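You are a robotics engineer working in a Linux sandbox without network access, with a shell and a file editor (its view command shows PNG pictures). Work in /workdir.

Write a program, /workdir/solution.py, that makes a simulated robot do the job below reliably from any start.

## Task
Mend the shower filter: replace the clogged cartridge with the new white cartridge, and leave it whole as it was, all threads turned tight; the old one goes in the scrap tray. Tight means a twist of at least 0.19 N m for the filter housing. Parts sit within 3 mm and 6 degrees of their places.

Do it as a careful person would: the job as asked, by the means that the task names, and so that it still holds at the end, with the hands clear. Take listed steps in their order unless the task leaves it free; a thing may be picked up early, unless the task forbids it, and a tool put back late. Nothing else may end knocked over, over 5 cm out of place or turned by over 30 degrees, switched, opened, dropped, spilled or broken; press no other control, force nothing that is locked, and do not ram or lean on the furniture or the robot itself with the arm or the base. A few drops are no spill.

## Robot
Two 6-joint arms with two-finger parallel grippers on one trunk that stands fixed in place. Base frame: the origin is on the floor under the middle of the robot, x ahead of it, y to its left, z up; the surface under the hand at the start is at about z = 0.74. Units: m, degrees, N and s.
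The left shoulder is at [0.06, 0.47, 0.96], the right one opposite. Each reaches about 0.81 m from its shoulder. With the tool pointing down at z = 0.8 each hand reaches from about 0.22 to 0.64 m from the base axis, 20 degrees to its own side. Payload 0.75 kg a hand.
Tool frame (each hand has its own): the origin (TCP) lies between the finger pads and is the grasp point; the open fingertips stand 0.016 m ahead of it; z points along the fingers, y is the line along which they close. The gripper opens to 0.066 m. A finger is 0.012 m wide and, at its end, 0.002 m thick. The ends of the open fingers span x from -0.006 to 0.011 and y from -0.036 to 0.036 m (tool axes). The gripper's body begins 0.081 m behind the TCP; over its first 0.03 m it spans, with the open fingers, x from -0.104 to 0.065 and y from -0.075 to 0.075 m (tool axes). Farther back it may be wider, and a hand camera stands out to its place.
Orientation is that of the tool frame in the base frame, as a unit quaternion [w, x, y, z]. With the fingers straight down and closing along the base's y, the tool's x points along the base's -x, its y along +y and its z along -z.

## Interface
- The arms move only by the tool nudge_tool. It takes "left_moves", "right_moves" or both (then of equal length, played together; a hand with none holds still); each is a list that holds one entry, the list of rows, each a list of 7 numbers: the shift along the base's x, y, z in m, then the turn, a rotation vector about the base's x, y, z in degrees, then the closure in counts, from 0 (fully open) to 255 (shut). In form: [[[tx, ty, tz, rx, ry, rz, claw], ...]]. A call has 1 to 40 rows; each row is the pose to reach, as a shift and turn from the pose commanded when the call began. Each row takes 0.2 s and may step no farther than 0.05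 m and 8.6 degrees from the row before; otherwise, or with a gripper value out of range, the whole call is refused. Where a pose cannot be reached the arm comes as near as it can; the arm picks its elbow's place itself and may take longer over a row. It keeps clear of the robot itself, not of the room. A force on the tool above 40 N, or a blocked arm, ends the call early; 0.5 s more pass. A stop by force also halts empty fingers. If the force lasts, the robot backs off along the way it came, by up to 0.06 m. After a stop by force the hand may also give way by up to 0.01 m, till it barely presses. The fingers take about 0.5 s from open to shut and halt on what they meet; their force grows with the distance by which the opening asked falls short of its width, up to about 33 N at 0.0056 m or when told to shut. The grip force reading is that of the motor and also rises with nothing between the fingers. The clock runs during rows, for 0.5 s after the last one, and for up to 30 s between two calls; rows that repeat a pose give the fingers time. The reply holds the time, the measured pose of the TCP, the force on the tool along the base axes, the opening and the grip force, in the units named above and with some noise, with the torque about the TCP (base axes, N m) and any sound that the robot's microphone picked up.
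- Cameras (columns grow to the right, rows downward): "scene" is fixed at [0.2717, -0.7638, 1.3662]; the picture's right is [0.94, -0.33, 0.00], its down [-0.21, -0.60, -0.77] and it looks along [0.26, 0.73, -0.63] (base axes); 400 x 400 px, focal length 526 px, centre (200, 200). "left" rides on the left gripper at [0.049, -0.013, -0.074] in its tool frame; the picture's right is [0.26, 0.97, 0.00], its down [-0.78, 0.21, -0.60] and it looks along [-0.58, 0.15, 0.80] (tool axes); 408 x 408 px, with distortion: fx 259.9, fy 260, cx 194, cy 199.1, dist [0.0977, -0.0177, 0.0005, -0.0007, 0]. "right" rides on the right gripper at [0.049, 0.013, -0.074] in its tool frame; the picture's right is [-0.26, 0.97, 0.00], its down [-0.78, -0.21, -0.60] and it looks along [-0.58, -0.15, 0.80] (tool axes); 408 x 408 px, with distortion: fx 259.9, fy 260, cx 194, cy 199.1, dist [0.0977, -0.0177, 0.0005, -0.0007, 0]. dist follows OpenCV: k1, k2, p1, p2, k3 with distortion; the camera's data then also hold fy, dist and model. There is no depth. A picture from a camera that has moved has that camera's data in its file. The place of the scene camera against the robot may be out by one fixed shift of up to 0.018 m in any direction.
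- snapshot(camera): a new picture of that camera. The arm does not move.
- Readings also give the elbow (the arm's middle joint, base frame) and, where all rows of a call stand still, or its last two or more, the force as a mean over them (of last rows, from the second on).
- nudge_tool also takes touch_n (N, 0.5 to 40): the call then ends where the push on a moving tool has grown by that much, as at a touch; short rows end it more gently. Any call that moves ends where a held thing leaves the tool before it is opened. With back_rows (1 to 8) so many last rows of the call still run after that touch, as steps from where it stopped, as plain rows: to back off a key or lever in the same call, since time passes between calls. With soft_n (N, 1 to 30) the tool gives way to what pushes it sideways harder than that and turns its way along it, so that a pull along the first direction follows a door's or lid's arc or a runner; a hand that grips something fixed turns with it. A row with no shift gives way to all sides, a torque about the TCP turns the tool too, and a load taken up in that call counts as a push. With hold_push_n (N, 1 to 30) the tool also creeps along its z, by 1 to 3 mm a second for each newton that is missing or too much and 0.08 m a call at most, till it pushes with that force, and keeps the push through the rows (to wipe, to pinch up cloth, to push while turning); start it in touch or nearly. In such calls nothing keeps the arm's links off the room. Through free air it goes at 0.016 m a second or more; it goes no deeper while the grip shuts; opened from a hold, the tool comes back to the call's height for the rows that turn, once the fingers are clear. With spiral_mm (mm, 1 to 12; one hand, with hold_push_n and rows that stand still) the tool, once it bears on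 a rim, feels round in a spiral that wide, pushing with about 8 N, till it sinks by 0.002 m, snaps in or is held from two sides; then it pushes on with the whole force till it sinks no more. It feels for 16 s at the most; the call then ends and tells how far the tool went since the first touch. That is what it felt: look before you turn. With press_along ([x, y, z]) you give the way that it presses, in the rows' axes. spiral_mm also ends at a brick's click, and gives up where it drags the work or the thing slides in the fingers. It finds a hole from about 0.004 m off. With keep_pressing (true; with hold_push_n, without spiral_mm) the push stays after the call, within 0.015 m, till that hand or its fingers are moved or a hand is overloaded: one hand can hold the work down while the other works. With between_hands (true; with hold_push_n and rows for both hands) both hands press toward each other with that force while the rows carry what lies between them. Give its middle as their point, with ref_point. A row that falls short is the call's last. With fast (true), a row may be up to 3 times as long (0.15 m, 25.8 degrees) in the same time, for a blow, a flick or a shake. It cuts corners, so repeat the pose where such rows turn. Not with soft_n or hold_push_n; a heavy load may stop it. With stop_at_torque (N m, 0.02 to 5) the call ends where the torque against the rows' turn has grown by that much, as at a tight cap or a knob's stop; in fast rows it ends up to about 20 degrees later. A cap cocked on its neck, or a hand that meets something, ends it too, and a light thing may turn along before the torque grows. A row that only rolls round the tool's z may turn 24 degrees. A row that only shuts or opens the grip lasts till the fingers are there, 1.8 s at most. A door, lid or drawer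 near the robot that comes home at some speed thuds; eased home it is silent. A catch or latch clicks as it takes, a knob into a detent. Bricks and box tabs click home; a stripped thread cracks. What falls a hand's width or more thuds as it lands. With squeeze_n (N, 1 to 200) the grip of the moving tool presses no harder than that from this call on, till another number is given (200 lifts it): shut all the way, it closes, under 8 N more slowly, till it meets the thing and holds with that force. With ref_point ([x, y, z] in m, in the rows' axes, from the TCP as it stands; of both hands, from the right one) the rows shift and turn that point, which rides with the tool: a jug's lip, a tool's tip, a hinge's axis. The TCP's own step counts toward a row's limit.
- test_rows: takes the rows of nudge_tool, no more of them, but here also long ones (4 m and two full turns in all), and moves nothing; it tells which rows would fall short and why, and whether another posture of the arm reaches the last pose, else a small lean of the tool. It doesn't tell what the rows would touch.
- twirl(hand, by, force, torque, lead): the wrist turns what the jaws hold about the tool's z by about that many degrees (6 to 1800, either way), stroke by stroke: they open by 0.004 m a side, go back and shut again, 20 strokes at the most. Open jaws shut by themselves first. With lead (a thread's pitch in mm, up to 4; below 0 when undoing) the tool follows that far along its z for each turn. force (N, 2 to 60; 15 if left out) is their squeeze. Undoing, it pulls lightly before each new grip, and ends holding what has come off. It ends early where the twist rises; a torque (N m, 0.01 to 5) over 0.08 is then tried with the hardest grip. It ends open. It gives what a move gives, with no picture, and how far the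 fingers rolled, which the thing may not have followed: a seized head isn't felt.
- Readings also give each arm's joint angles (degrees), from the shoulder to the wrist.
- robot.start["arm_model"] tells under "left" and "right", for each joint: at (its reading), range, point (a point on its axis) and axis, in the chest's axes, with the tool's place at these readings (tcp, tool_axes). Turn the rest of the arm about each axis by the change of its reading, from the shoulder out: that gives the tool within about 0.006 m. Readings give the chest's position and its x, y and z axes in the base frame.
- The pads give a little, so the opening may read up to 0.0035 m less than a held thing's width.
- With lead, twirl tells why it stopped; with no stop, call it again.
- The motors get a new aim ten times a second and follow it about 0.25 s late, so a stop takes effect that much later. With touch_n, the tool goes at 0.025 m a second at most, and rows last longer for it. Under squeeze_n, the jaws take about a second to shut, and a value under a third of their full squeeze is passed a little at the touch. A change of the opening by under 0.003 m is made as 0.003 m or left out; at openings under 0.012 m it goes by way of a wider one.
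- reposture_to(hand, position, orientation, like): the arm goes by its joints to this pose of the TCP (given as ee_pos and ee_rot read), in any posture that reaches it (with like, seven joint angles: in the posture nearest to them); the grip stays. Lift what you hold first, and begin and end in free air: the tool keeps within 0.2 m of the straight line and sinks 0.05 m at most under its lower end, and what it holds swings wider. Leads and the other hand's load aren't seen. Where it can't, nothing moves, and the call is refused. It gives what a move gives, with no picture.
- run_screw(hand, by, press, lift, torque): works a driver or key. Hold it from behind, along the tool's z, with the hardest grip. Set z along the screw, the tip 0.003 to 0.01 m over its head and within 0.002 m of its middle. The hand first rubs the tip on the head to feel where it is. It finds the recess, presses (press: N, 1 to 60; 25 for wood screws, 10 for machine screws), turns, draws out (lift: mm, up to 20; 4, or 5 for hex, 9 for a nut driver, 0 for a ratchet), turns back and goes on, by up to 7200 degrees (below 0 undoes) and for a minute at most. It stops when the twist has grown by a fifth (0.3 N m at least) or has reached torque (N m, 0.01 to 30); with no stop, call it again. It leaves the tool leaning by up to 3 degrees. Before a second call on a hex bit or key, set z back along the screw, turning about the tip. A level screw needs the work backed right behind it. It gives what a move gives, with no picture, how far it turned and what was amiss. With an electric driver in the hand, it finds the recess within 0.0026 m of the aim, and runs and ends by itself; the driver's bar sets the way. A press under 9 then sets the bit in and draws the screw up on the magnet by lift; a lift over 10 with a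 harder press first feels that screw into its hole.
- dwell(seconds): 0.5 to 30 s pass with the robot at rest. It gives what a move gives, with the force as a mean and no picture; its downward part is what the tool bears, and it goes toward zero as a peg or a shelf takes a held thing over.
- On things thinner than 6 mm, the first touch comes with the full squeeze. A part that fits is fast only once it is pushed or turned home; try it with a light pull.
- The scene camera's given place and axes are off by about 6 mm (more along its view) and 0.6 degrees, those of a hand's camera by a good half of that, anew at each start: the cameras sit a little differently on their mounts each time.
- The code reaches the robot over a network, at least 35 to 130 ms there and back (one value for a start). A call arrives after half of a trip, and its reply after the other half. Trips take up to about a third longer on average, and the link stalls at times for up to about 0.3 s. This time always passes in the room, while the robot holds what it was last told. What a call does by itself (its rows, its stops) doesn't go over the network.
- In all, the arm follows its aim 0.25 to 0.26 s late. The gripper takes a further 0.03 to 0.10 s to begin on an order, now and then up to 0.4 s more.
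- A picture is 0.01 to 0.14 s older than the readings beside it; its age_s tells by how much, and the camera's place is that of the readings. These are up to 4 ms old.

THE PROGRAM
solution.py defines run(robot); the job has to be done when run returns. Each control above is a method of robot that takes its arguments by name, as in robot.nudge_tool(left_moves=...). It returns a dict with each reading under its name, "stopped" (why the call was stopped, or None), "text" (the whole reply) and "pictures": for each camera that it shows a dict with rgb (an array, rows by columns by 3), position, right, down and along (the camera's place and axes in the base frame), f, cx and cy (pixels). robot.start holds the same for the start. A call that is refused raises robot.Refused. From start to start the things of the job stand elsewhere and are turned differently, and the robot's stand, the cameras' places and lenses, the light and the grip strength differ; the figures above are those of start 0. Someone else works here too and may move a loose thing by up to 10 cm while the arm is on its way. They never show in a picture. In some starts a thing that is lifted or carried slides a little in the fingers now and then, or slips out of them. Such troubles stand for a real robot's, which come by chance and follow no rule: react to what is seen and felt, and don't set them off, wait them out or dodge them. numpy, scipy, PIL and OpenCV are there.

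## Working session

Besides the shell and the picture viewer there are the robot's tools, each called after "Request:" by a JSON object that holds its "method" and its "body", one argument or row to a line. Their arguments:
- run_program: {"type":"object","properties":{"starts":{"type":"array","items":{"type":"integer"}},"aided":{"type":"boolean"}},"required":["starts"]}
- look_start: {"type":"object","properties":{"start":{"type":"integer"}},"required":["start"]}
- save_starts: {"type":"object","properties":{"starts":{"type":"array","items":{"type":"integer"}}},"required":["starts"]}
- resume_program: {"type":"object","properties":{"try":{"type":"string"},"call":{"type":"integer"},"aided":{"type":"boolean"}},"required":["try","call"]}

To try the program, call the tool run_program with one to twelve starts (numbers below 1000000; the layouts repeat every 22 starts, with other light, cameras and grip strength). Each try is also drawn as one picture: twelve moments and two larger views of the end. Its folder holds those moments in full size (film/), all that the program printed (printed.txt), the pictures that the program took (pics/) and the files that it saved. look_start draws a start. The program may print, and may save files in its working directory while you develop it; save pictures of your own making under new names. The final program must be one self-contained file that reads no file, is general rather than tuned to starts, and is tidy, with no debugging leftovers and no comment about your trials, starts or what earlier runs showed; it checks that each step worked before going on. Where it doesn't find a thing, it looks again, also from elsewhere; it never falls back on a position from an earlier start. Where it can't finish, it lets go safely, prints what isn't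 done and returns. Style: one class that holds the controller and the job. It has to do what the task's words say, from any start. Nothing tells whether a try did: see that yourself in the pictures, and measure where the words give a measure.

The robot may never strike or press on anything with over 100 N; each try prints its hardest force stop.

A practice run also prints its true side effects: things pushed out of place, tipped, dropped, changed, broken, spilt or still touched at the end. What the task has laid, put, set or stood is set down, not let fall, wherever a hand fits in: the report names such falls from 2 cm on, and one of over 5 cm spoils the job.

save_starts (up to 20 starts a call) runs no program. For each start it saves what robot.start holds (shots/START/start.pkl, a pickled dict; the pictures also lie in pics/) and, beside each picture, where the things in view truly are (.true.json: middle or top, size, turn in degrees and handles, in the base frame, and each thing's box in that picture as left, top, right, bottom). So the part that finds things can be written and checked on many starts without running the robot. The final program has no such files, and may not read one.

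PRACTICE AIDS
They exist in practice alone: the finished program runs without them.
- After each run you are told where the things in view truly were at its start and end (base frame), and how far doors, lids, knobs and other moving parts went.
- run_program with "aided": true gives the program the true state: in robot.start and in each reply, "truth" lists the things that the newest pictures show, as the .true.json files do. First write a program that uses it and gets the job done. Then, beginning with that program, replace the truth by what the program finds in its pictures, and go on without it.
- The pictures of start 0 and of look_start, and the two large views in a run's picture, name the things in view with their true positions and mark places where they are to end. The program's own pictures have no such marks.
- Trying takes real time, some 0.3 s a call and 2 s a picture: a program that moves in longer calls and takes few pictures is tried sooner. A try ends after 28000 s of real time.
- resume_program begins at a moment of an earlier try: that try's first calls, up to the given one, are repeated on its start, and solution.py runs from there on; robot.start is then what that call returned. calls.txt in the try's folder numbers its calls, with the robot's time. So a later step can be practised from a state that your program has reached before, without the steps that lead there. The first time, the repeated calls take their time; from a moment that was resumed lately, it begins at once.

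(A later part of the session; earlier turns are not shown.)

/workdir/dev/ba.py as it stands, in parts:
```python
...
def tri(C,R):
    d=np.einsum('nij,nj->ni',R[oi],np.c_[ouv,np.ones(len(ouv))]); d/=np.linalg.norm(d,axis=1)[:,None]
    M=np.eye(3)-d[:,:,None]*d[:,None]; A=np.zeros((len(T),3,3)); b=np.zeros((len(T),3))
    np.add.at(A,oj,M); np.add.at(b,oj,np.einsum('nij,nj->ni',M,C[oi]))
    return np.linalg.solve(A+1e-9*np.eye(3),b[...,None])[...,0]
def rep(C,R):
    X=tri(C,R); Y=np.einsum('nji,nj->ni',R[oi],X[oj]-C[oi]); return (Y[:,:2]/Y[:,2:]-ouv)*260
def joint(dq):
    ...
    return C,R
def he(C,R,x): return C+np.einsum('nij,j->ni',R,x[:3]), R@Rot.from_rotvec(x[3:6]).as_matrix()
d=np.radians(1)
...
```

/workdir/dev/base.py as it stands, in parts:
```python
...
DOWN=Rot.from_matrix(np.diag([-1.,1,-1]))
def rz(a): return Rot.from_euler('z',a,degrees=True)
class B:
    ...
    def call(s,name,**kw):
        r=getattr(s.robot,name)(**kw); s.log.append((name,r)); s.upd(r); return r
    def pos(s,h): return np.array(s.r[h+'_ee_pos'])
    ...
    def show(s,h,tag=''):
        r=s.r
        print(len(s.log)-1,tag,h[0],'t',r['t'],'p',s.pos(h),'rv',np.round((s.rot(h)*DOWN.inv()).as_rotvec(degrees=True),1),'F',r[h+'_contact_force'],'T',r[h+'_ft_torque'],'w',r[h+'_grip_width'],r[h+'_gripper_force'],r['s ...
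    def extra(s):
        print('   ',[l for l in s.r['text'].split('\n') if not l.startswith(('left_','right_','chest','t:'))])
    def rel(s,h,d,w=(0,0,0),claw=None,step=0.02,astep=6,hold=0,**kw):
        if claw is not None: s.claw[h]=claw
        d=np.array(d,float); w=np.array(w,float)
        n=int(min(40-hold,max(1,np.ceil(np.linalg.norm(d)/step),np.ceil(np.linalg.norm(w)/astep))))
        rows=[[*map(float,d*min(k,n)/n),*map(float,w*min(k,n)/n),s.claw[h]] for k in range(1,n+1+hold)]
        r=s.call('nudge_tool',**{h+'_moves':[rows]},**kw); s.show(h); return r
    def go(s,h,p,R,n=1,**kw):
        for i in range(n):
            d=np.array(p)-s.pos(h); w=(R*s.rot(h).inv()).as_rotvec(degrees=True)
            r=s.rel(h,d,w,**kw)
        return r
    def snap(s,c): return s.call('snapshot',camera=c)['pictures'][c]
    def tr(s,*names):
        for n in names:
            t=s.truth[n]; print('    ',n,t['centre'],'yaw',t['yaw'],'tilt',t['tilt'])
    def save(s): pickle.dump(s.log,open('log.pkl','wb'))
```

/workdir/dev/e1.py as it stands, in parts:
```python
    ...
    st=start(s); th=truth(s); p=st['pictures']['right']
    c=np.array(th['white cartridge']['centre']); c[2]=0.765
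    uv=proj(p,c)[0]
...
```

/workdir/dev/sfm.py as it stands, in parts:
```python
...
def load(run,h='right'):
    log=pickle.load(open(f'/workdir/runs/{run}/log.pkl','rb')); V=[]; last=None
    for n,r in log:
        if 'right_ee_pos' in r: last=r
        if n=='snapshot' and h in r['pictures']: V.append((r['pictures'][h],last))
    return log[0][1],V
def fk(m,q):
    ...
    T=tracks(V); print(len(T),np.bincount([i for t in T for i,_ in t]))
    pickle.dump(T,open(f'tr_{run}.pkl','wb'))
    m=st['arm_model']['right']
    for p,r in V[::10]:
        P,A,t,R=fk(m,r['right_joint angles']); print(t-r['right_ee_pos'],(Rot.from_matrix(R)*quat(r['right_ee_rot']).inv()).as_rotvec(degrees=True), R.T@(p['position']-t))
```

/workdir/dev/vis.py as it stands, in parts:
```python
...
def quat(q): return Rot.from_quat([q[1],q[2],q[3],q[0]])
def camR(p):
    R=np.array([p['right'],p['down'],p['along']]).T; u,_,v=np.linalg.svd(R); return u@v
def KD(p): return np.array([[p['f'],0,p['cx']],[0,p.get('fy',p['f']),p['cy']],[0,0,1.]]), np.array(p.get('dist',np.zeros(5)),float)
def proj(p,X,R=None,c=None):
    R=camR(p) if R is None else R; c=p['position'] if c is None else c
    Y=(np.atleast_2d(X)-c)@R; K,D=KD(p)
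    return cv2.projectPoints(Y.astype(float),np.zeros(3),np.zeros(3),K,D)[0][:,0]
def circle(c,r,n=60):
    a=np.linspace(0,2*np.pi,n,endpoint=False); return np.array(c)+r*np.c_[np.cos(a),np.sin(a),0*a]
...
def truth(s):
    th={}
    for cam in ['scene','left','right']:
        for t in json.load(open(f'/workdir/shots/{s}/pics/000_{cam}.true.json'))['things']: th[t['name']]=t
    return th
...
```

```bash
cd /workdir/dev; python3 ba.py 006_start2 | cut -c1-150 | head -24
```

```text
none 3.673279740194457
he med 2.229 
  mm [14.6021 -1.759  -7.2225] deg [-0.33  0.74 -3.46] []
he+q med 0.253 
  mm [-4.4792  1.3834 -1.7724] deg [-0.27  1.59 -1.9 ] [ 0.01  0.15  0.07 -1.71  0.29  0.9 ]
he+q+g med 0.252 
  mm [-3.568   2.1256 -2.8958] deg [-0.26  1.18 -1.4 ] [-0.    0.21  0.05 -1.7   0.26  0.25  0.   -0.   -0.   -0.01  0.   -0.02]
[ 0.      0.4152  0.2906  0.0001 -0.0013 -0.    ] [0.     0.0578 0.0094 0.0064 0.0071 0.    ]
0 [-0.   0.5 -0.1] [-0.04 -0.02 -0.05] 0.12 0.014 [39.4, 16.9, 0.0, 87.7, -0.4, 75.8, 39.2] [ 0.001 -0.001]
1 [-0.3  0.2 -0. ] [-0.05 -0.01 -0.03] 0.09 0.031 [39.5, 13.6, 0.0, 90.7, 0.0, 74.8, 39.7] [0.    0.002]
2 [-0.1  0.1 -0.2] [-0.02 -0.01  0.01] 0.09 0.038 [39.2, 16.5, 0.0, 88.2, 0.1, 76.2, 39.3] [-0.    -0.002]
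3 [ 0.  -0.1 -0.3] [ 0.03 -0.02 -0.01] 0.1 0.041 [39.2, 13.7, 0.0, 90.1, 0.2, 75.4, 38.9] [-0.     0.001]
4 [-0. -0.  0.] [ 0.02  0.   -0.03] 0.1 0.039 [39.3, 15.0, 0.0, 88.5, 0.0, 76.1, 39.2] [0.    0.001]
5 [-0.3  0.2  0.1] [-0.   -0.02 -0.03] 0.11 0.024 [49.3, 29.8, 0.0, 72.1, -0.1, 78.8, 34.3] [ 0.    -0.001]
6 [ 0.5  0.8 -0.1] [-0.06 -0.   -0.11] 0.13 0.017 [30.0, 16.1, 0.0, 84.9, 0.0, 79.5, 32.1] [ 0.    -0.001]
7 [ 0.2  0.2 -0.2] [-0.03 -0.01 -0.01] 0.12 0.034 [48.6, 16.3, 0.0, 87.3, -0.6, 76.2, 52.5] [0.001 0.   ]
8 [0.1 0.7 0. ] [-0.03  0.   -0.03] 0.12 0.018 [31.5, -5.3, 0.0, 107.6, 0.6, 77.6, 19.4] [-0.001  0.   ]
9 [ 0.2 -0.3 -0.3] [ 0.02 -0.    0.01] 0.1 0.044 [38.1, 28.1, 0.0, 65.3, -0.2, 86.3, 47.4] [0.    0.001]
10 [-0.8  0.3  0.5] [-0.02  0.04 -0.05] 0.11 0.026 [21.1, 0.5, 0.0, 103.2, 0.7, 77.7, -31.4] [-0.001 -0.002]
11 [0.2 0.4 0.3] [-0.02  0.03 -0.06] 0.12 0.041 [45.9, 0.1, 0.0, 106.4, -1.7, 74.3, 60.8] [ 0.003 -0.001]
12 [-0.2 -0.1 -0.3] [ 0.02 -0.02 -0.03] 0.11 0.024 [26.3, 4.2, 0.0, 94.3, 0.8, 82.0, -5.2] [-0.001 -0.001]
13 [-0.  -0.   0.2] [-0.01  0.02  0.02] 0.12 0.04 [52.1, 14.0, 0.0, 84.0, -0.4, 82.3, 37.3] [ 0.001 -0.   ]
14 [-0.8  0.2 -0.1] [-0.02 -0.05 -0.04] 0.14 0.022 [22.8, -10.0, 0.0, 109.9, 0.8, 80.7, -31.2] [-0.001 -0.001]
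15 [-0.4  0.5 -0.3] [-0.03 -0.05 -0.07] 0.12 0.042 [17.9, -10.2, 0.0, 114.4, 0.0, 76.1, -32.1] [ 0. -0.]
```

```bash
cd /workdir/dev; cat > ba2.py <<'E'
from sfm import *
from scipy.ndimage import map_coordinates
run=sys.argv[1]; st,V=load(run); V=V[:41]; T=pickle.load(open(f'tr_{run}.pkl','rb'))
th=truth(int(run.split('start')[1]))
m=st['arm_model']['right']; N=len(V)
C0=np.array([p['position'] for p,_ in V]); R0=np.array([camR(p) for p,_ in V])
FK=[fk(m,r['right_joint angles']) for _,r in V]
PP=np.array([f[0] for f in FK]); AA=np.array([f[1] for f in FK])
oi=np.array([i for t in T for i,_ in t]); oj=np.array([j for j,t in enumerate(T) for _ in t]); ouv=np.array([u for t in T for _,u in t])
def tri(C,R):
    d=np.einsum('nij,nj->ni',R[oi],np.c_[ouv,np.ones(len(ouv))]); d/=np.linalg.norm(d,axis=1)[:,None]
    M=np.eye(3)-d[:,:,None]*d[:,None]; A=np.zeros((len(T),3,3)); b=np.zeros((len(T),3))
    np.add.at(A,oj,M); np.add.at(b,oj,np.einsum('nij,nj->ni',M,C[oi]))
    return np.linalg.solve(A+1e-9*np.eye(3),b[...,None])[...,0]
def rep(C,R,fs=0):
    global ouv
    o=ouv; ouv=ouv*(1+fs)
    X=tri(C,R); Y=np.einsum('nji,nj->ni',R[oi],X[oj]-C[oi]); e=(Y[:,:2]/Y[:,2:]-ouv)*260/(1+fs); ouv=o
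    return e
def joint(dq):
    C=C0.copy(); R=R0.copy(); dq=np.broadcast_to(dq,(N,6))
    for k in range(5,-1,-1):
        Rk=Rot.from_rotvec(AA[:,k]*dq[:,k,None]).as_matrix(); C=PP[:,k]+np.einsum('nij,nj->ni',Rk,C-PP[:,k]); R=Rk@R
    return C,R
def he(C,R,x): return C+np.einsum('nij,j->ni',R,x[:3]), R@Rot.from_rotvec(x[3:6]).as_matrix()
d=np.radians(1)
def gn(res,sig,x0=None,it=12):
    sig=np.array(sig); x=np.zeros(len(sig)) if x0 is None else x0/sig
    for i in range(it):
        e=res(x*sig); J=np.array([(res((x+1e-3*v)*sig)-e)/1e-3 for v in np.eye(len(x))]).T
        s=max(0.25,2*np.median(abs(e))); w=1/(1+(e/s)**2)/0.3**2
        H=J.T@(w[:,None]*J)+np.eye(len(x)); x=x-np.linalg.solve(H,J.T@(w*e)+x)
    return x*sig,np.sqrt(np.diag(np.linalg.inv(H)))*sig
def model(x): return he(*joint(x[6:12]),x)
SIG=[0.004]*3+[0.35*d]*3+[3*d]*6+[0.01]
x,sd=gn(lambda x:rep(*model(x),x[12]).ravel(),SIG)
def pr(x): print('  mm',(x[:3]*1000).round(2),'deg',np.degrees(x[3:6]).round(2),np.degrees(x[6:12]).round(2),x[12:])
pr(x);pr(sd)
C,R=model(x)
def edges(n,c,r,feat,w):
    p=V[n][0]; uv=proj(p,circle(c,r,48),R[n],C[n]); c0=proj(p,c,R[n],C[n])
    if uv.min()<5 or uv.max()>402: return None
    nrm=np.roll(uv,-1,0)-np.roll(uv,1,0); nrm=nrm[:,::-1]*[1,-1]; nrm/=np.linalg.norm(nrm,axis=1)[:,None]; nrm*=np.sign(((uv-c0)*nrm).sum(1))[:,None]
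    s=np.arange(-w,w+.01,0.25); S=uv[:,None]+s[None,:,None]*nrm[:,None]
    f=map_coordinates(cv2.GaussianBlur(feat(p['rgb'].astype(np.float32)),(0,0),0.7),[S[...,1],S[...,0]],order=3,mode='nearest')
    g=-np.gradient(f,axis=1); k=g.argmax(1); K,D=KD(p)
    return cv2.undistortPoints(S[np.arange(48),k][:,None],K,D)[:,0]
def plane(n,e,z,C,R):
    dd=np.c_[e,np.ones(len(e))]@R[n].T; return C[n]+dd*((z-C[n][2])/dd[:,2])[:,None]
for name,z,r,feat in [('white cartridge',0.765,0.0235,lambda a:a.mean(2)),('filter housing',0.873,0.024,lambda a:a[...,2]-0.5*a[...,0]-0.3*a[...,1])]:
    c=np.array(th[name]['centre']); c[2]=z; c0=c.copy()
    for w in [14,10,6,3,2,2]:
        E=[(n,edges(n,c,r,feat,w)) for n in range(N)]; E=[(n,e*(1+x[12])) for n,e in E if e is not None]
        f=lambda y:np.concatenate([(np.linalg.norm(plane(n,e,y[2],C,R)[:,:2]-y[:2],axis=1)-y[3])*1000 for n,e in E])
        o=least_squares(f,[*c,r],loss='cauchy',f_scale=w/6); c=o.x[:3]
        if w<7: r=o.x[3]
    print(name,'est-true',(c-c0)*1000,'r',r*1000,np.median(abs(o.fun)), 'as J1 deg',np.degrees(np.arctan2(c0[1]+.47,c0[0]-.06)-np.arctan2(c[1]+.47,c[0]-.06)),'radial',1000*(np.hypot(c[1]+.47,c[0]-.06)-np.hypot(c0[1]+.47,c0[0]-.06)))
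E
python3 ba2.py 006_start2; python3 ba2.py 006_start15
```

```text
  mm [-2.92  1.51 -0.9 ] deg [-0.24  0.52 -0.47] [ 0.    0.07  0.09 -1.71  0.29 -0.89] [0.003]
  mm [0.28 0.14 0.21] deg [0.02 0.18 0.25] [3.   0.04 0.02 0.   0.02 0.31] [0.0006]
white cartridge est-true [ 0.8239 -3.5236 -0.629 ] r 24.36953891424376 0.17549071239979058 as J1 deg 0.5508207896673487 radial -0.4676729261992585
filter housing est-true [ 1.2333 -5.2848 -1.3203] r 24.16436354844459 0.3491205910578013 as J1 deg 0.5545489413975118 radial -1.40409671527697
  mm [-1.46  0.68  8.62] deg [-0.17  0.06 -0.15] [-0.   -0.07  0.01 -4.8   0.36 -0.52] [0.0021]
  mm [0.25 0.12 0.18] deg [0.01 0.18 0.25] [3.   0.03 0.02 0.   0.02 0.31] [0.0005]
white cartridge est-true [  4.0399 -14.2547   0.8669] r 24.40539491614401 0.2076619939338914 as J1 deg 1.8441756111201009 radial -0.6913445396919404
filter housing est-true [  6.5506 -16.2606   1.7157] r 24.28793759691189 0.3771853909941385 as J1 deg 1.7966625824366622 radial -2.1503294692898356
```

```bash
cd /workdir; sed -i "s/        print(len(s.log)-1,tag/        s.pr(len(s.log)-1,tag/; s/        print('   ',\[l/        s.pr('   ',[l/; s/t=s.truth\[n\]; print(/t=s.truth[n]; s.pr(/" dev/base.py
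cat >> dev/base.py <<'E'
    def pr(s,*a):
        with open('dbg.txt','a') as f: print(*a,file=f)
E
sed -i "s/s.log.append((name,r))/r['_kw']=kw; s.log.append((name,r))/" dev/base.py
cat > solution.py <<'E'
import sys; sys.path.insert(0,'/workdir/dev')
from base import *
def run(robot):
    b=B(robot); h='right'
    rng=np.random.default_rng(1)
    b.go('left',[0.33,0.3,1.0],DOWN)
    b.go(h,[0.38,-0.15,0.90],DOWN)
    for i in range(4): b.rel(h,[0,0,0])
    b.rel(h,[0,0,0],hold=15)
    for ax in range(3):
        e=np.eye(3)[ax]
        for sgn,n in [(1,8),(-1,16),(1,8)]:
            for i in range(n): b.rel(h,e*0.002*sgn)
    for i in range(60):
        s=rng.choice([0.002,0.005,0.02,0.04])
        d=rng.normal(size=3)*s; w=rng.normal(size=3)*s*100
        b.rel(h,d,w,step=rng.choice([0.005,0.02]),hold=int(rng.choice([0,4])))
        b.rel(h,-d,-w,step=rng.choice([0.005,0.02]),hold=int(rng.choice([0,4])))
    b.save()
E
```

```text
(no output)
```

Request:
{"method": "run_program", "body": {
  "starts": [15]
}}

```text
start 15: the program ran to its end; ended at 303 s after 223 calls; force stops 0; side effects: none; picture: runs/007_start15/film.png
truly, at the start (base frame, m): filter head middle [0.542, -0.193, 0.801], turned -59.0 degrees; white cartridge middle [0.494, -0.317, 0.752], turned -82.0 degrees; black cartridge middle [0.542, -0.193, 0.819], turned -59.0 degrees; green cartridge middle [0.542, -0.193, 0.844], turned -59.0 degrees; filter housing middle [0.542, -0.193, 0.821], turned -59.0 degrees; clogged cartridge middle [0.542, -0.193, 0.794], turned -59.0 degrees; scrap top [0.405, 0.109, 0.744], turned -62.0 degrees; scrap tray middle [0.405, 0.109, 0.751], turned -62.0 degrees; leaflet middle [0.742, -0.093, 0.873], turned -86.0 degrees
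truly, at the end (base frame, m): filter head middle [0.542, -0.193, 0.801], turned -59.0 degrees; white cartridge middle [0.494, -0.317, 0.752], turned -82.0 degrees; black cartridge middle [0.542, -0.193, 0.819], turned -59.0 degrees; green cartridge middle [0.542, -0.193, 0.844], turned -59.0 degrees; filter housing middle [0.542, -0.193, 0.821], turned -59.0 degrees; clogged cartridge middle [0.542, -0.193, 0.794], turned -59.0 degrees; scrap top [0.405, 0.109, 0.744], turned -62.0 degrees; scrap tray middle [0.405, 0.109, 0.751], turned -62.0 degrees; leaflet middle [0.742, -0.093, 0.873], turned -86.0 degrees
```

```bash
cd /workdir/dev; cat > e2.py <<'E'
from sfm import *
log=pickle.load(open('/workdir/runs/007_start15/log.pkl','rb'))
st=log[0][1]; m=st['arm_model']['right']
I=[0,1,3,4,5,6]
def jac(q):
    P,A,t,R=fk(m,q); return np.r_[np.cross(A,t-P).T,A.T],t,R
def ik(q,p,R):
    q=np.array(q,float)
    for i in range(5):
        J,t,Rt=jac(q); q[I]+=np.degrees(np.linalg.solve(J,np.r_[p-t,Rot.from_matrix(R@Rt.T).as_rotvec()]))
    return q
p=np.array(st['right_ee_pos']); R=np.diag([-1.,1,-1]); out=[]
for n,r in log[2:]:
    row=np.array(r['_kw']['right_moves'][0][-1]); p=p+row[:3]; R=Rot.from_rotvec(row[3:6],degrees=True).as_matrix()@R
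    q=np.array(r['right_joint angles']); J,_,_=jac(q)
    out.append((p.copy(),R.copy(),q,J.T@np.r_[r['right_contact_force'],r['right_ft_torque']],np.array(r['right_ee_pos']),row,len(r['_kw']['right_moves'][0])))
off=np.mean([o[4]-o[0] for o in out],0); print('off',off)
pickle.dump((out,off),open('e2.pkl','wb'))
for k,(p,R,q,tau,pm,row,n) in enumerate(out):
    if k<40 or 70<k<102 and k%2 or 102<k<122:
        qc=ik(q,p+off,R); print(k,n,(row[:3]*1000).round(0),'err',((pm-p-off)*1000).round(1),'dq',(q-qc)[I].round(1),'tau',tau.round(1))
E
python3 e2.py
```

```text
off [-0.0027 -0.0027 -0.0049]
0 14 [  31.  163. -209.] err [-1.9 -2.1  2.8] dq [-0.1  0.1 -0.7  0.1  1.9 -0.2] tau [0.2 0.6 2.2 0.1 1.4 0. ]
1 1 [0. 0. 0.] err [-1.6 -1.8  2.8] dq [-0.1  0.1 -0.7  0.1  1.8 -0.2] tau [-0.1  0.7  2.5  0.   1.6  0. ]
2 1 [0. 0. 0.] err [-1.4 -1.6  2.9] dq [-0.1  0.1 -0.8  0.1  1.8 -0.2] tau [-0.1  0.9  2.5  0.   1.5  0. ]
3 1 [0. 0. 0.] err [-1.4 -1.4  2.7] dq [-0.1  0.2 -0.8  0.1  1.8 -0.2] tau [0.7 0.6 2.1 0.4 1.3 0. ]
4 1 [0. 0. 0.] err [-1.3 -1.3  2.8] dq [-0.1  0.2 -0.8  0.1  1.8 -0.2] tau [-0.4  0.3  1.8 -0.1  1.2  0. ]
5 16 [0. 0. 0.] err [-0.8 -0.7  3.2] dq [ 0.   0.2 -0.9  0.1  1.8 -0.2] tau [-0.3 -0.   1.2 -0.1  0.9  0. ]
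6 1 [2. 0. 0.] err [-1.1  0.8  2.3] dq [ 0.2  0.3 -1.   0.1  1.6  0. ] tau [-0.   1.   3.   0.1  1.6  0. ]
7 1 [2. 0. 0.] err [-1.9  0.7  3. ] dq [ 0.2  0.2 -0.9  0.1  1.6  0.2] tau [0.2 0.6 2.3 0.2 1.3 0.1]
8 1 [2. 0. 0.] err [-1.5 -0.1  2.1] dq [ 0.1  0.2 -0.8  0.1  1.5  0.1] tau [0.  0.5 2.2 0.1 1.2 0. ]
9 1 [2. 0. 0.] err [-1.9 -0.1  2.7] dq [ 0.1  0.2 -0.7  0.1  1.5  0.1] tau [0.3 0.4 2.3 0.1 1.4 0. ]
10 1 [2. 0. 0.] err [-1.9 -0.4  3. ] dq [ 0.1  0.1 -0.7  0.1  1.6  0. ] tau [0.2 0.7 2.4 0.2 1.3 0. ]
11 1 [2. 0. 0.] err [-2.   0.6  3. ] dq [ 0.2  0.1 -0.9  0.1  1.6  0.1] tau [-0.   0.3  2.3  0.1  1.5  0. ]
12 1 [2. 0. 0.] err [-2.   1.2  3.1] dq [ 0.3  0.2 -1.   0.1  1.7  0.2] tau [-0.   0.4  2.4  0.   1.4  0. ]
13 1 [2. 0. 0.] err [-1.5  0.6  3.2] dq [ 0.1  0.2 -1.   0.1  1.7  0.1] tau [0.3 1.  2.8 0.1 1.5 0. ]
14 1 [-2. -0. -0.] err [0.6 0.7 3.3] dq [-0.   0.5 -1.5  0.1  1.9 -0.1] tau [0.2 0.2 0.5 0.1 0.2 0. ]
15 1 [-2. -0. -0.] err [1.9 1.  2.9] dq [-0.1  0.7 -1.8  0.1  2.  -0.2] tau [ 0.2 -0.8 -1.8  0.1 -0.9  0. ]
16 1 [-2. -0. -0.] err [1.8 1.6 1.7] dq [-0.1  1.  -1.9  0.1  2.  -0.2] tau [-0.1 -0.8 -2.  -0.  -1.  -0. ]
17 1 [-2. -0. -0.] err [ 1.7  0.1 -1.3] dq [-0.2  1.3 -1.7  0.1  1.9 -0.2] tau [ 0.1 -0.3 -2.1  0.1 -1.3  0. ]
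18 1 [-2. -0. -0.] err [ 1.7  0.  -3. ] dq [-0.2  1.4 -1.8  0.1  1.9 -0.3] tau [-0.  -0.  -2.4 -0.  -1.7 -0. ]
19 1 [-2. -0. -0.] err [ 1.2 -0.5 -4.5] dq [-0.1  1.6 -1.7  0.1  2.  -0.3] tau [ 0.1 -0.  -2.5  0.  -1.7 -0.1]
20 1 [-2. -0. -0.] err [ 1.3 -0.2 -4.8] dq [-0.2  1.6 -1.7  0.1  1.9 -0.2] tau [ 0.2 -0.  -2.5  0.1 -1.7  0. ]
21 1 [-2. -0. -0.] err [ 1.7  0.3 -4.6] dq [-0.2  1.7 -1.8  0.1  2.  -0.3] tau [ 0.4  0.5 -2.2  0.2 -1.7 -0. ]
22 1 [-2. -0. -0.] err [ 1.7 -0.2 -4.9] dq [-0.2  1.7 -1.7  0.1  1.8 -0.3] tau [ 0.   0.1 -2.4  0.  -1.7  0. ]
23 1 [-2. -0. -0.] err [ 0.8 -0.3 -5.3] dq [-0.2  1.5 -1.5  0.1  1.7 -0.2] tau [ 0.2 -0.1 -2.7  0.1 -1.8  0. ]
24 1 [-2. -0. -0.] err [ 1.  -0.8 -4.3] dq [-0.1  1.5 -1.5  0.1  1.8 -0.3] tau [-0.1 -0.2 -2.8 -0.  -1.8  0. ]
25 1 [-2. -0. -0.] err [ 1.4  0.  -4.2] dq [-0.2  1.5 -1.6  0.1  1.9 -0.3] tau [-0.1 -0.  -2.6 -0.1 -1.8 -0. ]
26 1 [-2. -0. -0.] err [ 1.3 -0.8 -3.7] dq [-0.2  1.4 -1.5  0.2  1.9 -0.3] tau [ 0.   0.2 -2.4  0.  -1.7 -0. ]
27 1 [-2. -0. -0.] err [ 1.5 -0.4 -3.7] dq [-0.2  1.5 -1.7  0.1  2.  -0.3] tau [ 0.1 -0.2 -2.7  0.  -1.7 -0. ]
28 1 [-2. -0. -0.] err [ 1.   0.1 -4.1] dq [-0.1  1.5 -1.6  0.1  1.8 -0.2] tau [-0.1 -0.  -2.3 -0.  -1.6 -0. ]
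29 1 [-2. -0. -0.] err [ 1.1 -0.6 -3.8] dq [-0.2  1.5 -1.6  0.1  1.9 -0.3] tau [-0.1 -0.4 -2.7  0.  -1.6  0. ]
30 1 [2. 0. 0.] err [-1.  -0.7 -3.8] dq [ 0.   1.2 -1.2  0.1  1.8 -0.1] tau [-0.2  0.3 -0.9 -0.  -0.7  0. ]
31 1 [2. 0. 0.] err [-3.  -0.7 -3.7] dq [ 0.2  1.  -0.8  0.1  1.7  0.1] tau [0.1 1.6 1.5 0.1 0.3 0. ]
32 1 [2. 0. 0.] err [-2.3 -0.2 -2.1] dq [ 0.2  0.8 -0.8  0.1  1.5  0.1] tau [0.1 1.  2.  0.1 0.8 0.1]
33 1 [2. 0. 0.] err [-1.2 -0.1  0.5] dq [ 0.1  0.5 -0.9  0.   1.6 -0. ] tau [0.  1.2 2.4 0.1 1.1 0. ]
34 1 [2. 0. 0.] err [-1.1  0.4  2.7] dq [ 0.2  0.3 -1.1  0.   1.7  0.1] tau [0.1 0.5 2.4 0.1 1.4 0. ]
35 1 [2. 0. 0.] err [-1.2  0.2  2.4] dq [ 0.1  0.2 -0.9  0.   1.6  0.1] tau [0.1 0.6 2.4 0.1 1.3 0. ]
36 1 [2. 0. 0.] err [-0.9 -0.3  2.6] dq [ 0.   0.2 -0.9  0.   1.5 -0.1] tau [0.3 0.5 2.4 0.2 1.4 0.1]
37 1 [2. 0. 0.] err [-0.7  0.5  2.7] dq [ 0.1  0.4 -1.1  0.   1.6  0. ] tau [-0.   0.8  2.3  0.1  1.3  0. ]
38 1 [0. 2. 0.] err [ 0.6 -0.6  3.1] dq [-0.2  0.3 -1.2  0.   1.7 -0.2] tau [-0.3  1.   2.7 -0.1  1.4 -0. ]
39 1 [0. 2. 0.] err [ 0.6 -1.4  3.1] dq [-0.2  0.3 -1.1  0.   1.8 -0.3] tau [0.  0.8 2.5 0.1 1.4 0. ]
71 1 [0. 0. 2.] err [-1.1 -2.4  1.3] dq [-0.1  0.2 -0.6  0.   1.5 -0.2] tau [ 0.1  0.8  2.2  0.   1.1 -0. ]
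73 1 [0. 0. 2.] err [-1.1 -1.9 -1. ] dq [-0.1  0.5 -0.6  0.   1.4 -0.2] tau [-0.3  0.7  1.7 -0.1  0.8  0. ]
75 1 [0. 0. 2.] err [-0.4 -1.4 -1.8] dq [-0.1  0.7 -0.9  0.   1.5 -0.2] tau [0.2 1.  2.1 0.1 1.  0. ]
77 1 [0. 0. 2.] err [-0.5 -1.6 -3.3] dq [-0.1  1.  -1.   0.   1.7 -0.2] tau [-0.2  1.1  1.4 -0.1  0.4 -0. ]
79 1 [-0. -0. -2.] err [ 0.7 -0.4  1. ] dq [-0.1  0.7 -1.4  0.   2.  -0.2] tau [-0.  -0.2 -0.1 -0.   0.2  0. ]
81 1 [-0. -0. -2.] err [1.9 0.8 5.1] dq [-0.1  0.4 -1.8  0.   2.  -0.2] tau [ 0.2 -0.4 -0.1  0.1  0.2  0. ]
83 1 [-0. -0. -2.] err [2.2 1.5 7.4] dq [-0.1  0.3 -1.9  0.   2.1 -0.2] tau [-0.2 -0.4 -0.1 -0.1  0.3 -0. ]
85 1 [-0. -0. -2.] err [2.5 1.9 7.7] dq [-0.1  0.2 -2.   0.   2.1 -0.2] tau [ 0.1 -1.2 -1.3 -0.  -0.3 -0. ]
87 1 [-0. -0. -2.] err [2.  1.3 8.2] dq [-0.1 -0.1 -1.7  0.   1.9 -0.2] tau [-0.2 -1.  -0.8 -0.  -0.1  0. ]
89 1 [-0. -0. -2.] err [2.  1.5 7.9] dq [-0.1  0.  -1.6  0.   2.  -0.2] tau [ 0.4 -1.2 -0.7  0.2  0.1 -0. ]
91 1 [-0. -0. -2.] err [2.  1.5 7.6] dq [-0.1  0.  -1.5  0.   1.9 -0.2] tau [-0.2 -1.  -1.2 -0.1 -0.3 -0. ]
93 1 [-0. -0. -2.] err [2.1 1.6 7.6] dq [-0.1  0.1 -1.7  0.   2.1 -0.2] tau [ 0.2 -1.  -0.7  0.1  0.1 -0. ]
95 1 [0. 0. 2.] err [1.1 0.9 3.6] dq [-0.1  0.4 -1.3  0.   1.7 -0.2] tau [ 0.  -0.5 -0.4 -0.  -0.2 -0. ]
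97 1 [0. 0. 2.] err [-0.  -0.8 -0.2] dq [-0.1  0.7 -1.   0.   1.8 -0.2] tau [ 0.1  0.7  0.9  0.   0.3 -0. ]
99 1 [0. 0. 2.] err [-1.4 -2.  -4.1] dq [-0.1  0.9 -0.8  0.   1.6 -0.2] tau [0.6 1.1 1.  0.3 0.1 0. ]
101 1 [0. 0. 2.] err [-1.1 -1.6 -5.7] dq [-0.1  1.3 -0.9  0.   1.6 -0.2] tau [0.1 1.4 1.4 0.1 0.2 0.1]
103 6 [-4. -2.  7.] err [ 2.1  0.3 -3.6] dq [-0.2  1.4 -1.5  0.1  1.4 -0.3] tau [-0.2 -0.4 -1.3 -0.1 -0.9 -0. ]
104 3 [ 6.  1. 11.] err [ 0.5 -1.  -1. ] dq [-0.2  0.7 -1.1  0.2  1.5 -0.4] tau [-0.4  1.1  2.3 -0.1  1.1  0. ]
105 1 [ -6.  -1. -11.] err [ 2.7  0.5 -1. ] dq [-0.1  1.4 -2.  -0.2  2.1 -0.2] tau [ 0.3 -0.1 -2.1  0.1 -1.4 -0. ]
106 5 [-4. -1.  0.] err [ 3.5  0.9 -2.4] dq [-0.2  1.6 -2.1 -0.2  1.9  0. ] tau [-0.2  0.3 -1.7 -0.1 -1.4 -0. ]
107 1 [ 4.  1. -0.] err [-0.2 -0.7 -2.3] dq [-0.1  1.3 -1.6  0.1  2.3 -0.6] tau [-0.3  0.5  0.1 -0.  -0.1  0. ]
108 7 [-3. -8.  4.] err [-1.4 -0.6 -5.7] dq [ 0.2  1.4 -1.1 -0.4  1.6  0.2] tau [ 0.   1.1  0.8 -0.1 -0.  -0. ]
109 7 [ 3.  8. -4.] err [ 0.9  0.3 -1.4] dq [-0.2  1.3 -1.7  0.4  2.1 -0.6] tau [ 0.2 -0.1 -1.1  0.1 -0.7  0. ]
110 4 [ 27. -21. -66.] err [0.8 2.7 6.9] dq [ 0.3  0.  -1.5 -0.1  2.1  0. ] tau [ 0.3 -1.1 -0.7  0.1  0.   0. ]
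111 8 [-27.  21.  66.] err [ -1.6  -0.6 -10.7] dq [ 0.   2.  -1.   0.2  1.4  0.1] tau [ 0.1  1.7  0.9  0.1 -0.2  0. ]
112 5 [-5. -0.  0.] err [ 1.1 -0.4 -6. ] dq [-0.2  1.7 -1.6  0.1  1.8 -0.1] tau [-0.2  0.4 -2.3 -0.  -1.7  0. ]
113 5 [ 5.  0. -0.] err [-2.2  0.5 -3.7] dq [ 0.3  1.  -0.9 -0.1  1.5  0. ] tau [-0.1  1.3  1.8  0.   0.7  0. ]
114 10 [ 29. -20.  35.] err [-0.6  2.3  2.6] dq [ 0.3  0.6 -1.6  0.1  1.8  0.1] tau [-0.4  0.6  2.7 -0.   1.7  0. ]
115 14 [-29.  20. -35.] err [ 0.4 -0.3 -4.3] dq [-0.1  1.6 -1.6  0.   2.1 -0.3] tau [-0.1 -0.3 -2.8 -0.1 -1.8 -0. ]
116 5 [ 0.  1. -5.] err [-0.1 -0.5  0.7] dq [-0.   0.7 -1.2  0.1  1.9 -0.4] tau [-0.1  0.2  0.6  0.   0.3  0. ]
117 5 [-0. -1.  5.] err [-1.1  0.2 -4. ] dq [ 0.2  1.5 -1.6 -0.2  2.3  0.2] tau [ 0.2  1.  -0.2  0.  -0.7  0. ]
118 3 [ 10.  49. -12.] err [-1.3 -2.4  0.9] dq [-0.1  0.1 -0.3  0.   1.2 -0.2] tau [ 0.1  1.1  2.8 -0.   1.6 -0. ]
119 3 [-10. -49.  12.] err [ 0.1  1.8 -4.8] dq [ 0.1  1.8 -1.9  0.   2.   0. ] tau [-0.   0.2 -2.4  0.1 -1.7  0. ]
120 8 [-59.  -4. -18.] err [ 1.3 -0.3 -2.4] dq [-0.1  1.2 -1.5  0.   1.9 -0.6] tau [ 0.3 -0.1 -2.4  0.1 -1.4 -0. ]
121 13 [59.  4. 18.] err [-2.5  2.2  4.3] dq [ 0.4  0.3 -1.2  0.   2.   0.4] tau [0.  0.6 2.5 0.1 1.5 0.1]
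```

```bash
cd /workdir; cat > solution.py <<'E'
import sys; sys.path.insert(0,'/workdir/dev')
from base import *
def run(robot):
    b=B(robot); h='right'
    H=np.array(b.truth['filter housing']['centre'])
    R=rz(-40)*DOWN
    b.go(h,[H[0],H[1],0.95],R,2)
    b.go(h,[H[0],H[1],0.90],R,2)
    b.go(h,[H[0],H[1],0.85],R,2,step=0.01)
    b.rel(h,[0,0,0],claw=255); 
    b.rel(h,[0,0,0],hold=15,hold_push_n=20,keep_pressing=True); b.extra()
    b.snap(h); b.tr('filter head','filter housing')
    for i in range(10):
        b.rel(h,[0,0,0],[0,0,6],astep=3,hold=3)
        b.snap(h); b.tr('filter head','filter housing')
    b.save()
E
```

```text
(no output)
```

Request:
{"method": "run_program", "body": {
  "starts": [0],
  "aided": true
}}

```text
start 0: the program ran to its end; ended at 30 s after 29 calls; force stops 0; side effects: sf housing is still touched; picture: runs/008_start0/film.png
truly, at the start (base frame, m): filter head middle [0.569, -0.313, 0.801], turned -81.0 degrees; white cartridge middle [0.483, -0.344, 0.752], turned -78.0 degrees; black cartridge middle [0.569, -0.313, 0.819], turned -81.0 degrees; green cartridge middle [0.569, -0.313, 0.844], turned -81.0 degrees; filter housing middle [0.569, -0.313, 0.821], turned -81.0 degrees; clogged cartridge middle [0.569, -0.313, 0.794], turned -81.0 degrees; scrap top [0.455, 0.149, 0.744], turned -86.0 degrees; scrap tray middle [0.455, 0.149, 0.751], turned -86.0 degrees
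truly, at the end (base frame, m): filter head middle [0.571, -0.313, 0.801], turned -80.0 degrees; white cartridge middle [0.483, -0.344, 0.752], turned -78.0 degrees; black cartridge middle [0.571, -0.313, 0.819], turned -80.0 degrees; green cartridge middle [0.571, -0.313, 0.844], turned -80.0 degrees; filter housing middle [0.571, -0.313, 0.822], turned -25.0 degrees; clogged cartridge middle [0.571, -0.313, 0.794], turned -80.0 degrees; scrap top [0.455, 0.149, 0.744], turned -86.0 degrees; leaflet middle [0.777, -0.095, 0.873], turned -83.0 degrees; scrap tray middle [0.455, 0.149, 0.751], turned -86.0 degrees
```

```bash
cd /workdir; cat runs/008_start0/dbg.txt | tail -36
```

```text
6  r t 8.4 p [ 0.5682 -0.3145  0.8482] rv [  0.    0.1 -40.1] F [-3.8, -1.8, 1.5] T [-0.01, -0.02, 0.01] w 0.0659 0.0 None 
7  r t 9.9 p [ 0.568  -0.3131  0.8481] rv [ -0.1   0.1 -40. ] F [-0.1, 0.6, 4.3] T [-0.27, 0.17, 0.01] w 0.0575 33.0 None 
8  r t 13.7 p [ 0.5713 -0.3127  0.8465] rv [  0.7  -0.8 -39.5] F [-6.2, -0.2, 21.1] T [-0.17, 0.3, 0.1] w 0.0575 32.6 None 
    ["right joints allow a turn about the tool's z of: [110.0, -230.0]"]
     filter head [0.57, -0.313, 0.802] yaw -81.0 tilt 0
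     filter housing [0.57, -0.313, 0.821] yaw -81.0 tilt 0
10  r t 15.3 p [ 0.5712 -0.3129  0.8452] rv [  0.8  -0.5 -36.1] F [-6.2, -0.8, 18.6] T [-0.21, 0.4, -0.37] w 0.0572 31.3 None 
     filter head [0.57, -0.313, 0.801] yaw -81.0 tilt 0
     filter housing [0.57, -0.313, 0.821] yaw -80.0 tilt 0
12  r t 17.0 p [ 0.5715 -0.3129  0.8451] rv [  0.8  -0.7 -30.6] F [-4.5, -1.1, 20.2] T [-0.07, 0.49, -0.37] w 0.0572 31.6 None 
     filter head [0.571, -0.313, 0.801] yaw -81.0 tilt 0
     filter housing [0.571, -0.313, 0.821] yaw -74.0 tilt 0
14  r t 18.6 p [ 0.5716 -0.3128  0.8452] rv [  0.9  -0.7 -23.7] F [-8.6, -1.6, 17.4] T [-0.03, 0.1, -0.29] w 0.0572 31.1 None 
     filter head [0.571, -0.313, 0.801] yaw -81.0 tilt 0
     filter housing [0.571, -0.313, 0.821] yaw -68.0 tilt 0
16  r t 20.3 p [ 0.5717 -0.3127  0.8452] rv [  0.8  -0.7 -17.2] F [-8.0, -2.3, 16.8] T [0.0, 0.18, -0.2] w 0.0572 32.0 None 
     filter head [0.571, -0.313, 0.801] yaw -80.0 tilt 0
     filter housing [0.571, -0.313, 0.821] yaw -61.0 tilt 0
18  r t 22.0 p [ 0.5718 -0.3125  0.8453] rv [  0.8  -0.8 -10.4] F [-8.4, -2.3, 17.9] T [-0.01, 0.15, -0.12] w 0.0572 31.8 None 
     filter head [0.571, -0.313, 0.801] yaw -80.0 tilt 0
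     filter housing [0.571, -0.313, 0.821] yaw -54.0 tilt 0
20  r t 23.6 p [ 0.5719 -0.3123  0.8453] rv [ 0.8 -0.8 -4.4] F [-8.1, -2.9, 17.9] T [0.02, 0.13, -0.08] w 0.0572 31.4 None 
     filter head [0.571, -0.313, 0.801] yaw -80.0 tilt 0
     filter housing [0.571, -0.313, 0.821] yaw -48.0 tilt 0
22  r t 25.3 p [ 0.572  -0.3122  0.8453] rv [ 0.8 -0.9  1.4] F [-7.7, -2.4, 16.5] T [-0.01, 0.12, -0.06] w 0.0572 31.6 None 
     filter head [0.571, -0.313, 0.801] yaw -80.0 tilt 0
     filter housing [0.571, -0.313, 0.822] yaw -43.0 tilt 0
24  r t 26.9 p [ 0.572  -0.3121  0.8454] rv [ 0.8 -0.9  7.6] F [-8.2, -2.9, 18.6] T [0.08, 0.1, -0.1] w 0.0572 31.5 None 
     filter head [0.571, -0.313, 0.801] yaw -80.0 tilt 0
     filter housing [0.571, -0.313, 0.822] yaw -36.0 tilt 0
26  r t 28.6 p [ 0.5718 -0.3119  0.8456] rv [ 0.7 -1.  13.8] F [-3.4, -1.4, 17.9] T [0.07, 0.25, -0.02] w 0.0572 31.6 None 
     filter head [0.571, -0.313, 0.801] yaw -80.0 tilt 0
     filter housing [0.571, -0.313, 0.822] yaw -30.0 tilt 0
28  r t 30.3 p [ 0.5718 -0.3118  0.8456] rv [ 0.8 -1.  19.6] F [-5.2, -1.4, 18.3] T [0.11, 0.25, -0.03] w 0.0572 31.9 None 
     filter head [0.571, -0.313, 0.801] yaw -80.0 tilt 0
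     filter housing [0.571, -0.313, 0.822] yaw -25.0 tilt 0
```

```bash
cd /workdir; cat > solution.py <<'E'
import sys; sys.path.insert(0,'/workdir/dev')
from base import *
def run(robot):
    b=B(robot); h='right'
    H=np.array(b.truth['filter housing']['centre'])
    R=rz(-60)*DOWN
    def T(): b.snap(h); b.tr('filter head','filter housing')
    b.go(h,[H[0],H[1],0.95],R,2)
    b.go(h,[H[0],H[1],0.90],R,2)
    b.go(h,[H[0],H[1],0.85],R,2,step=0.01)
    b.rel(h,[0,0,0],claw=255); 
    b.rel(h,[0,0,0],hold=10,hold_push_n=20); b.extra()
    b.rel(h,[0,0,0],hold=3)
    b.rel(h,[0,0,0],[0,0,60],astep=3,hold_push_n=20); T()
    b.rel(h,[0,0,0],[0,0,120],astep=8,hold_push_n=10); T()
    b.rel(h,[0,0,0],hold=3)
    b.rel(h,[0,0,0],claw=0); T()
    b.rel(h,[0,0,0],[0,0,-170],astep=20); T()
    for i in range(7):
        b.call('twirl',hand=h,by=-180,force=15,lead=-3); b.show(h); b.extra(); T()
    b.save()
E
```

```text
(no output)
```

Request:
{"method": "run_program", "body": {
  "starts": [0],
  "aided": true
}}

```text
start 0: the program ran to its end; ended at 216 s after 32 calls; force stops 0; side effects: sf housing is still touched; picture: runs/009_start0/film.png
truly, at the start (base frame, m): filter head middle [0.569, -0.313, 0.801], turned -81.0 degrees; white cartridge middle [0.483, -0.344, 0.752], turned -78.0 degrees; black cartridge middle [0.569, -0.313, 0.819], turned -81.0 degrees; green cartridge middle [0.569, -0.313, 0.844], turned -81.0 degrees; filter housing middle [0.569, -0.313, 0.821], turned -81.0 degrees; clogged cartridge middle [0.569, -0.313, 0.794], turned -81.0 degrees; scrap top [0.455, 0.149, 0.744], turned -86.0 degrees; scrap tray middle [0.455, 0.149, 0.751], turned -86.0 degrees
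truly, at the end (base frame, m): filter head middle [0.57, -0.309, 0.801], turned 5.0 degrees; white cartridge middle [0.483, -0.344, 0.752], turned -78.0 degrees; black cartridge middle [0.57, -0.309, 0.819], turned 4.0 degrees; green cartridge middle [0.57, -0.309, 0.844], turned 4.0 degrees; filter housing middle [0.57, -0.309, 0.824], turned 173.0 degrees; clogged cartridge middle [0.57, -0.309, 0.794], turned 4.0 degrees; scrap top [0.455, 0.149, 0.744], turned -86.0 degrees; leaflet middle [0.777, -0.095, 0.873], turned -83.0 degrees; scrap tray middle [0.455, 0.149, 0.751], turned -86.0 degrees
```

```bash
cd /workdir; cat runs/009_start0/dbg.txt | tail -n +6
```

```text
6  r t 8.3 p [ 0.5671 -0.314   0.847 ] rv [ -0.4   0.2 -59.9] F [-6.9, -2.0, 0.3] T [0.01, -0.15, 0.01] w 0.0659 0.0 None 
7  r t 9.8 p [ 0.5673 -0.3129  0.8468] rv [ -0.2   0.5 -59.9] F [-9.4, -2.8, 2.4] T [0.0, -0.11, 0.0] w 0.0575 32.7 None 
8  r t 12.6 p [ 0.5701 -0.3125  0.8446] rv [  0.4  -0.2 -59.6] F [-5.3, -2.0, 21.6] T [-0.07, 0.49, 0.09] w 0.0572 31.7 None 
    ["right joints allow a turn about the tool's z of: [90.0, -250.0]"]
9  r t 14.0 p [ 0.5702 -0.3125  0.8446] rv [  0.4  -0.2 -59.6] F [-5.3, -1.7, 20.3] T [-0.1, 0.59, 0.05] w 0.0572 31.6 None 
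10  r t 18.5 p [ 0.5724 -0.313   0.8446] rv [ 0.5 -0.9 -0.7] F [-7.6, -2.7, 21.1] T [0.12, 0.4, -0.05] w 0.0572 32.1 None 
     filter head [0.572, -0.313, 0.801] yaw -79.0 tilt 0
     filter housing [0.572, -0.313, 0.822] yaw -23.0 tilt 0
12  r t 22.2 p [ 0.5717 -0.3123  0.8455] rv [  0.1  -0.3 119.3] F [-8.1, -2.4, 10.2] T [0.16, -0.48, -0.07] w 0.057 32.4 None 
     filter head [0.572, -0.313, 0.802] yaw -79.0 tilt 0
     filter housing [0.572, -0.313, 0.822] yaw 97.0 tilt 0
14  r t 23.7 p [ 0.5718 -0.3123  0.8455] rv [  0.1  -0.3 119.5] F [-7.9, -1.8, 9.7] T [0.2, -0.48, -0.03] w 0.057 32.2 None 
15  r t 25.9 p [ 0.5717 -0.3121  0.8457] rv [  0.1  -0.4 119.5] F [0.1, 0.4, 0.7] T [-0.07, 0.07, 0.02] w 0.0659 0.0 None 
     filter head [0.572, -0.314, 0.801] yaw -79.0 tilt 0
     filter housing [0.572, -0.314, 0.822] yaw 97.0 tilt 0
17  r t 28.4 p [ 0.5672 -0.3127  0.8327] rv [ -0.5   0.7 -49.5] F [-5.7, -1.4, 0.9] T [0.05, -0.22, 0.05] w 0.0659 0.0 None 
     filter head [0.572, -0.314, 0.801] yaw -79.0 tilt 0
     filter housing [0.572, -0.314, 0.822] yaw 96.0 tilt 0
19  r t 40.0 p [ 0.5711 -0.3184  0.8324] rv [  0.9   0.9 129.2] F [-2.5, -1.2, -1.6] T [0.12, -0.17, -0.03] w 0.0659 0.0 None 
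    ['fingers rolled: -180.0', 'strokes: 2']
     filter head [0.566, -0.317, 0.801] yaw -68.0 tilt 0
     filter housing [0.566, -0.317, 0.823] yaw -85.0 tilt 0
21  r t 92.3 p [ 0.5691 -0.3236  0.821 ] rv [  0.2   1.8 155.5] F [-8.5, -2.5, -0.8] T [0.11, -0.17, 0.03] w 0.0659 0.0 None 
    ['fingers rolled: -180.0', 'strokes: 3']
     filter head [0.566, -0.323, 0.801] yaw -50.0 tilt 0
     filter housing [0.566, -0.323, 0.824] yaw 93.0 tilt 0
23  r t 154.8 p [ 0.582  -0.3265  0.8084] rv [   1.1   -2.8 -176.6] F [-8.1, -2.4, -0.5] T [0.1, -0.17, -0.03] w 0.0656 0.1 None 
    ['fingers rolled: -132.0', 'strokes: 4']
     filter head [0.57, -0.328, 0.801] yaw 17.0 tilt 0
     filter housing [0.57, -0.328, 0.824] yaw 174.0 tilt 0
25  r t 193.2 p [ 0.5874 -0.3279  0.8366] rv [ -2.3   1.9 107. ] F [-3.2, -1.1, -2.3] T [0.05, -0.24, 0.05] w 0.0659 0.1 the force on the tool changed by as much as was asked; the commanded pose is now the measured one 
    ['stopped: the force on the tool changed by as much as was asked; the commanded pose is now the measured one', 'fingers rolled: -26.0', 'strokes: 1']
     filter head [0.568, -0.304, 0.803] yaw -4.0 tilt 2
     filter housing [0.569, -0.304, 0.825] yaw 148.0 tilt 2
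27  r t 211.9 p [ 0.5966 -0.349   0.8417] rv [ -3.5   2.4 126.9] F [-0.4, -0.8, 0.9] T [0.09, 0.05, -0.01] w 0.0 22.9 the grip shut on nothing 
    ['fingers rolled: -28.0', 'strokes: 1', 'stopped: the grip shut on nothing']
     filter head [0.57, -0.309, 0.801] yaw 5.0 tilt 0
     filter housing [0.57, -0.309, 0.824] yaw 173.0 tilt 0
29  r t 214.1 p [ 0.5967 -0.349   0.8416] rv [ -3.5   2.4 126.9] F [-1.3, -0.4, 1.5] T [0.08, -0.01, -0.01] w 0.0 23.0 the jaws are shut, and hold nothing 
    ['fingers rolled: 0.0', 'strokes: 0', 'stopped: the jaws are shut, and hold nothing']
     filter head [0.57, -0.309, 0.801] yaw 5.0 tilt 0
     filter housing [0.57, -0.309, 0.824] yaw 173.0 tilt 0
31  r t 216.2 p [ 0.5967 -0.349   0.8416] rv [ -3.4   2.6 126.9] F [-0.4, -0.5, 2.1] T [0.1, 0.03, -0.03] w 0.0 23.3 the jaws are shut, and hold nothing 
    ['fingers rolled: 0.0', 'strokes: 0', 'stopped: the jaws are shut, and hold nothing']
     filter head [0.57, -0.309, 0.801] yaw 5.0 tilt 0
     filter housing [0.57, -0.309, 0.824] yaw 173.0 tilt 0
```

```bash
cd /workdir/dev; cat > e3.py <<'E'
from sfm import *
exec(open('e2.py').read().split("p=np.array(st")[0])
out,off=pickle.load(open('e2.pkl','rb'))
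D=[];T=[]
for k,(p,R,q,tau,pm,row,n) in enumerate(out):
    r=log[2+k][1]; qm=ik(q,pm,quat(r['right_ee_rot']).as_matrix())
    qc=ik(q,p+off,R); D.append((qm-qc)[I]); T.append(tau)
D=np.array(D);T=np.array(T)
for j in range(6):
    a=np.polyfit(np.radians(D[:,j]),T[:,j],1); print(j,'K',a[0].round(0),'corr',np.corrcoef(D[:,j],T[:,j])[0,1].round(2),'dq 5/95',np.percentile(D[:,j],[5,50,95]).round(2),'tau',np.percentile(T[:,j],[5,50,95]).round(2))
print(np.corrcoef(D.T,T.T)[:6,6:].round(2))
print(np.linalg.lstsq(np.c_[np.radians(D),np.ones(len(D))],T,rcond=None)[0].round(1))
E
python3 e3.py
```

```text
0 K 20.0 corr 0.23 dq 5/95 [-0.24 -0.05  0.23] tau [-0.37  0.01  0.36]
1 K 6.0 corr 0.09 dq 5/95 [-0.04  0.73  1.74] tau [-0.99  0.32  1.29]
2 K 214.0 corr 0.83 dq 5/95 [-1.93 -1.3  -0.58] tau [-2.69  0.08  2.54]
3 K 8.0 corr 0.23 dq 5/95 [-0.26  0.06  0.36] tau [-0.15  0.03  0.2 ]
4 K -74.0 corr -0.27 dq 5/95 [1.4  1.82 2.25] tau [-1.8   0.03  1.5 ]
5 K 1.0 corr 0.16 dq 5/95 [-0.5  -0.13  0.24] tau [-0.04  0.01  0.05]
[[ 0.23  0.03 -0.05  0.19 -0.06  0.22]
 [ 0.05  0.09 -0.67  0.02 -0.81 -0.04]
 [ 0.03  0.64  0.83  0.04  0.77  0.03]
 [-0.03 -0.08  0.08  0.23  0.12  0.26]
 [ 0.03 -0.36 -0.35  0.05 -0.27 -0.06]
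 [ 0.21  0.03 -0.07  0.14 -0.08  0.16]]
[[ 13.2  -9.8  -9.7   5.5  -0.5   1.6]
 [  2.4  41.3 -52.3   1.4 -56.7   0. ]
 [  5.7 102.1 202.4   2.8  96.2  -0.1]
 [  7.2  -0.9 -11.   13.8  -5.2   3.5]
 [  6.   32.5  77.6   2.9  51.6  -0.6]
 [  8.6  11.9  23.    6.4  11.6   1.6]
 [ -0.1   1.    3.   -0.    1.3   0. ]]
```

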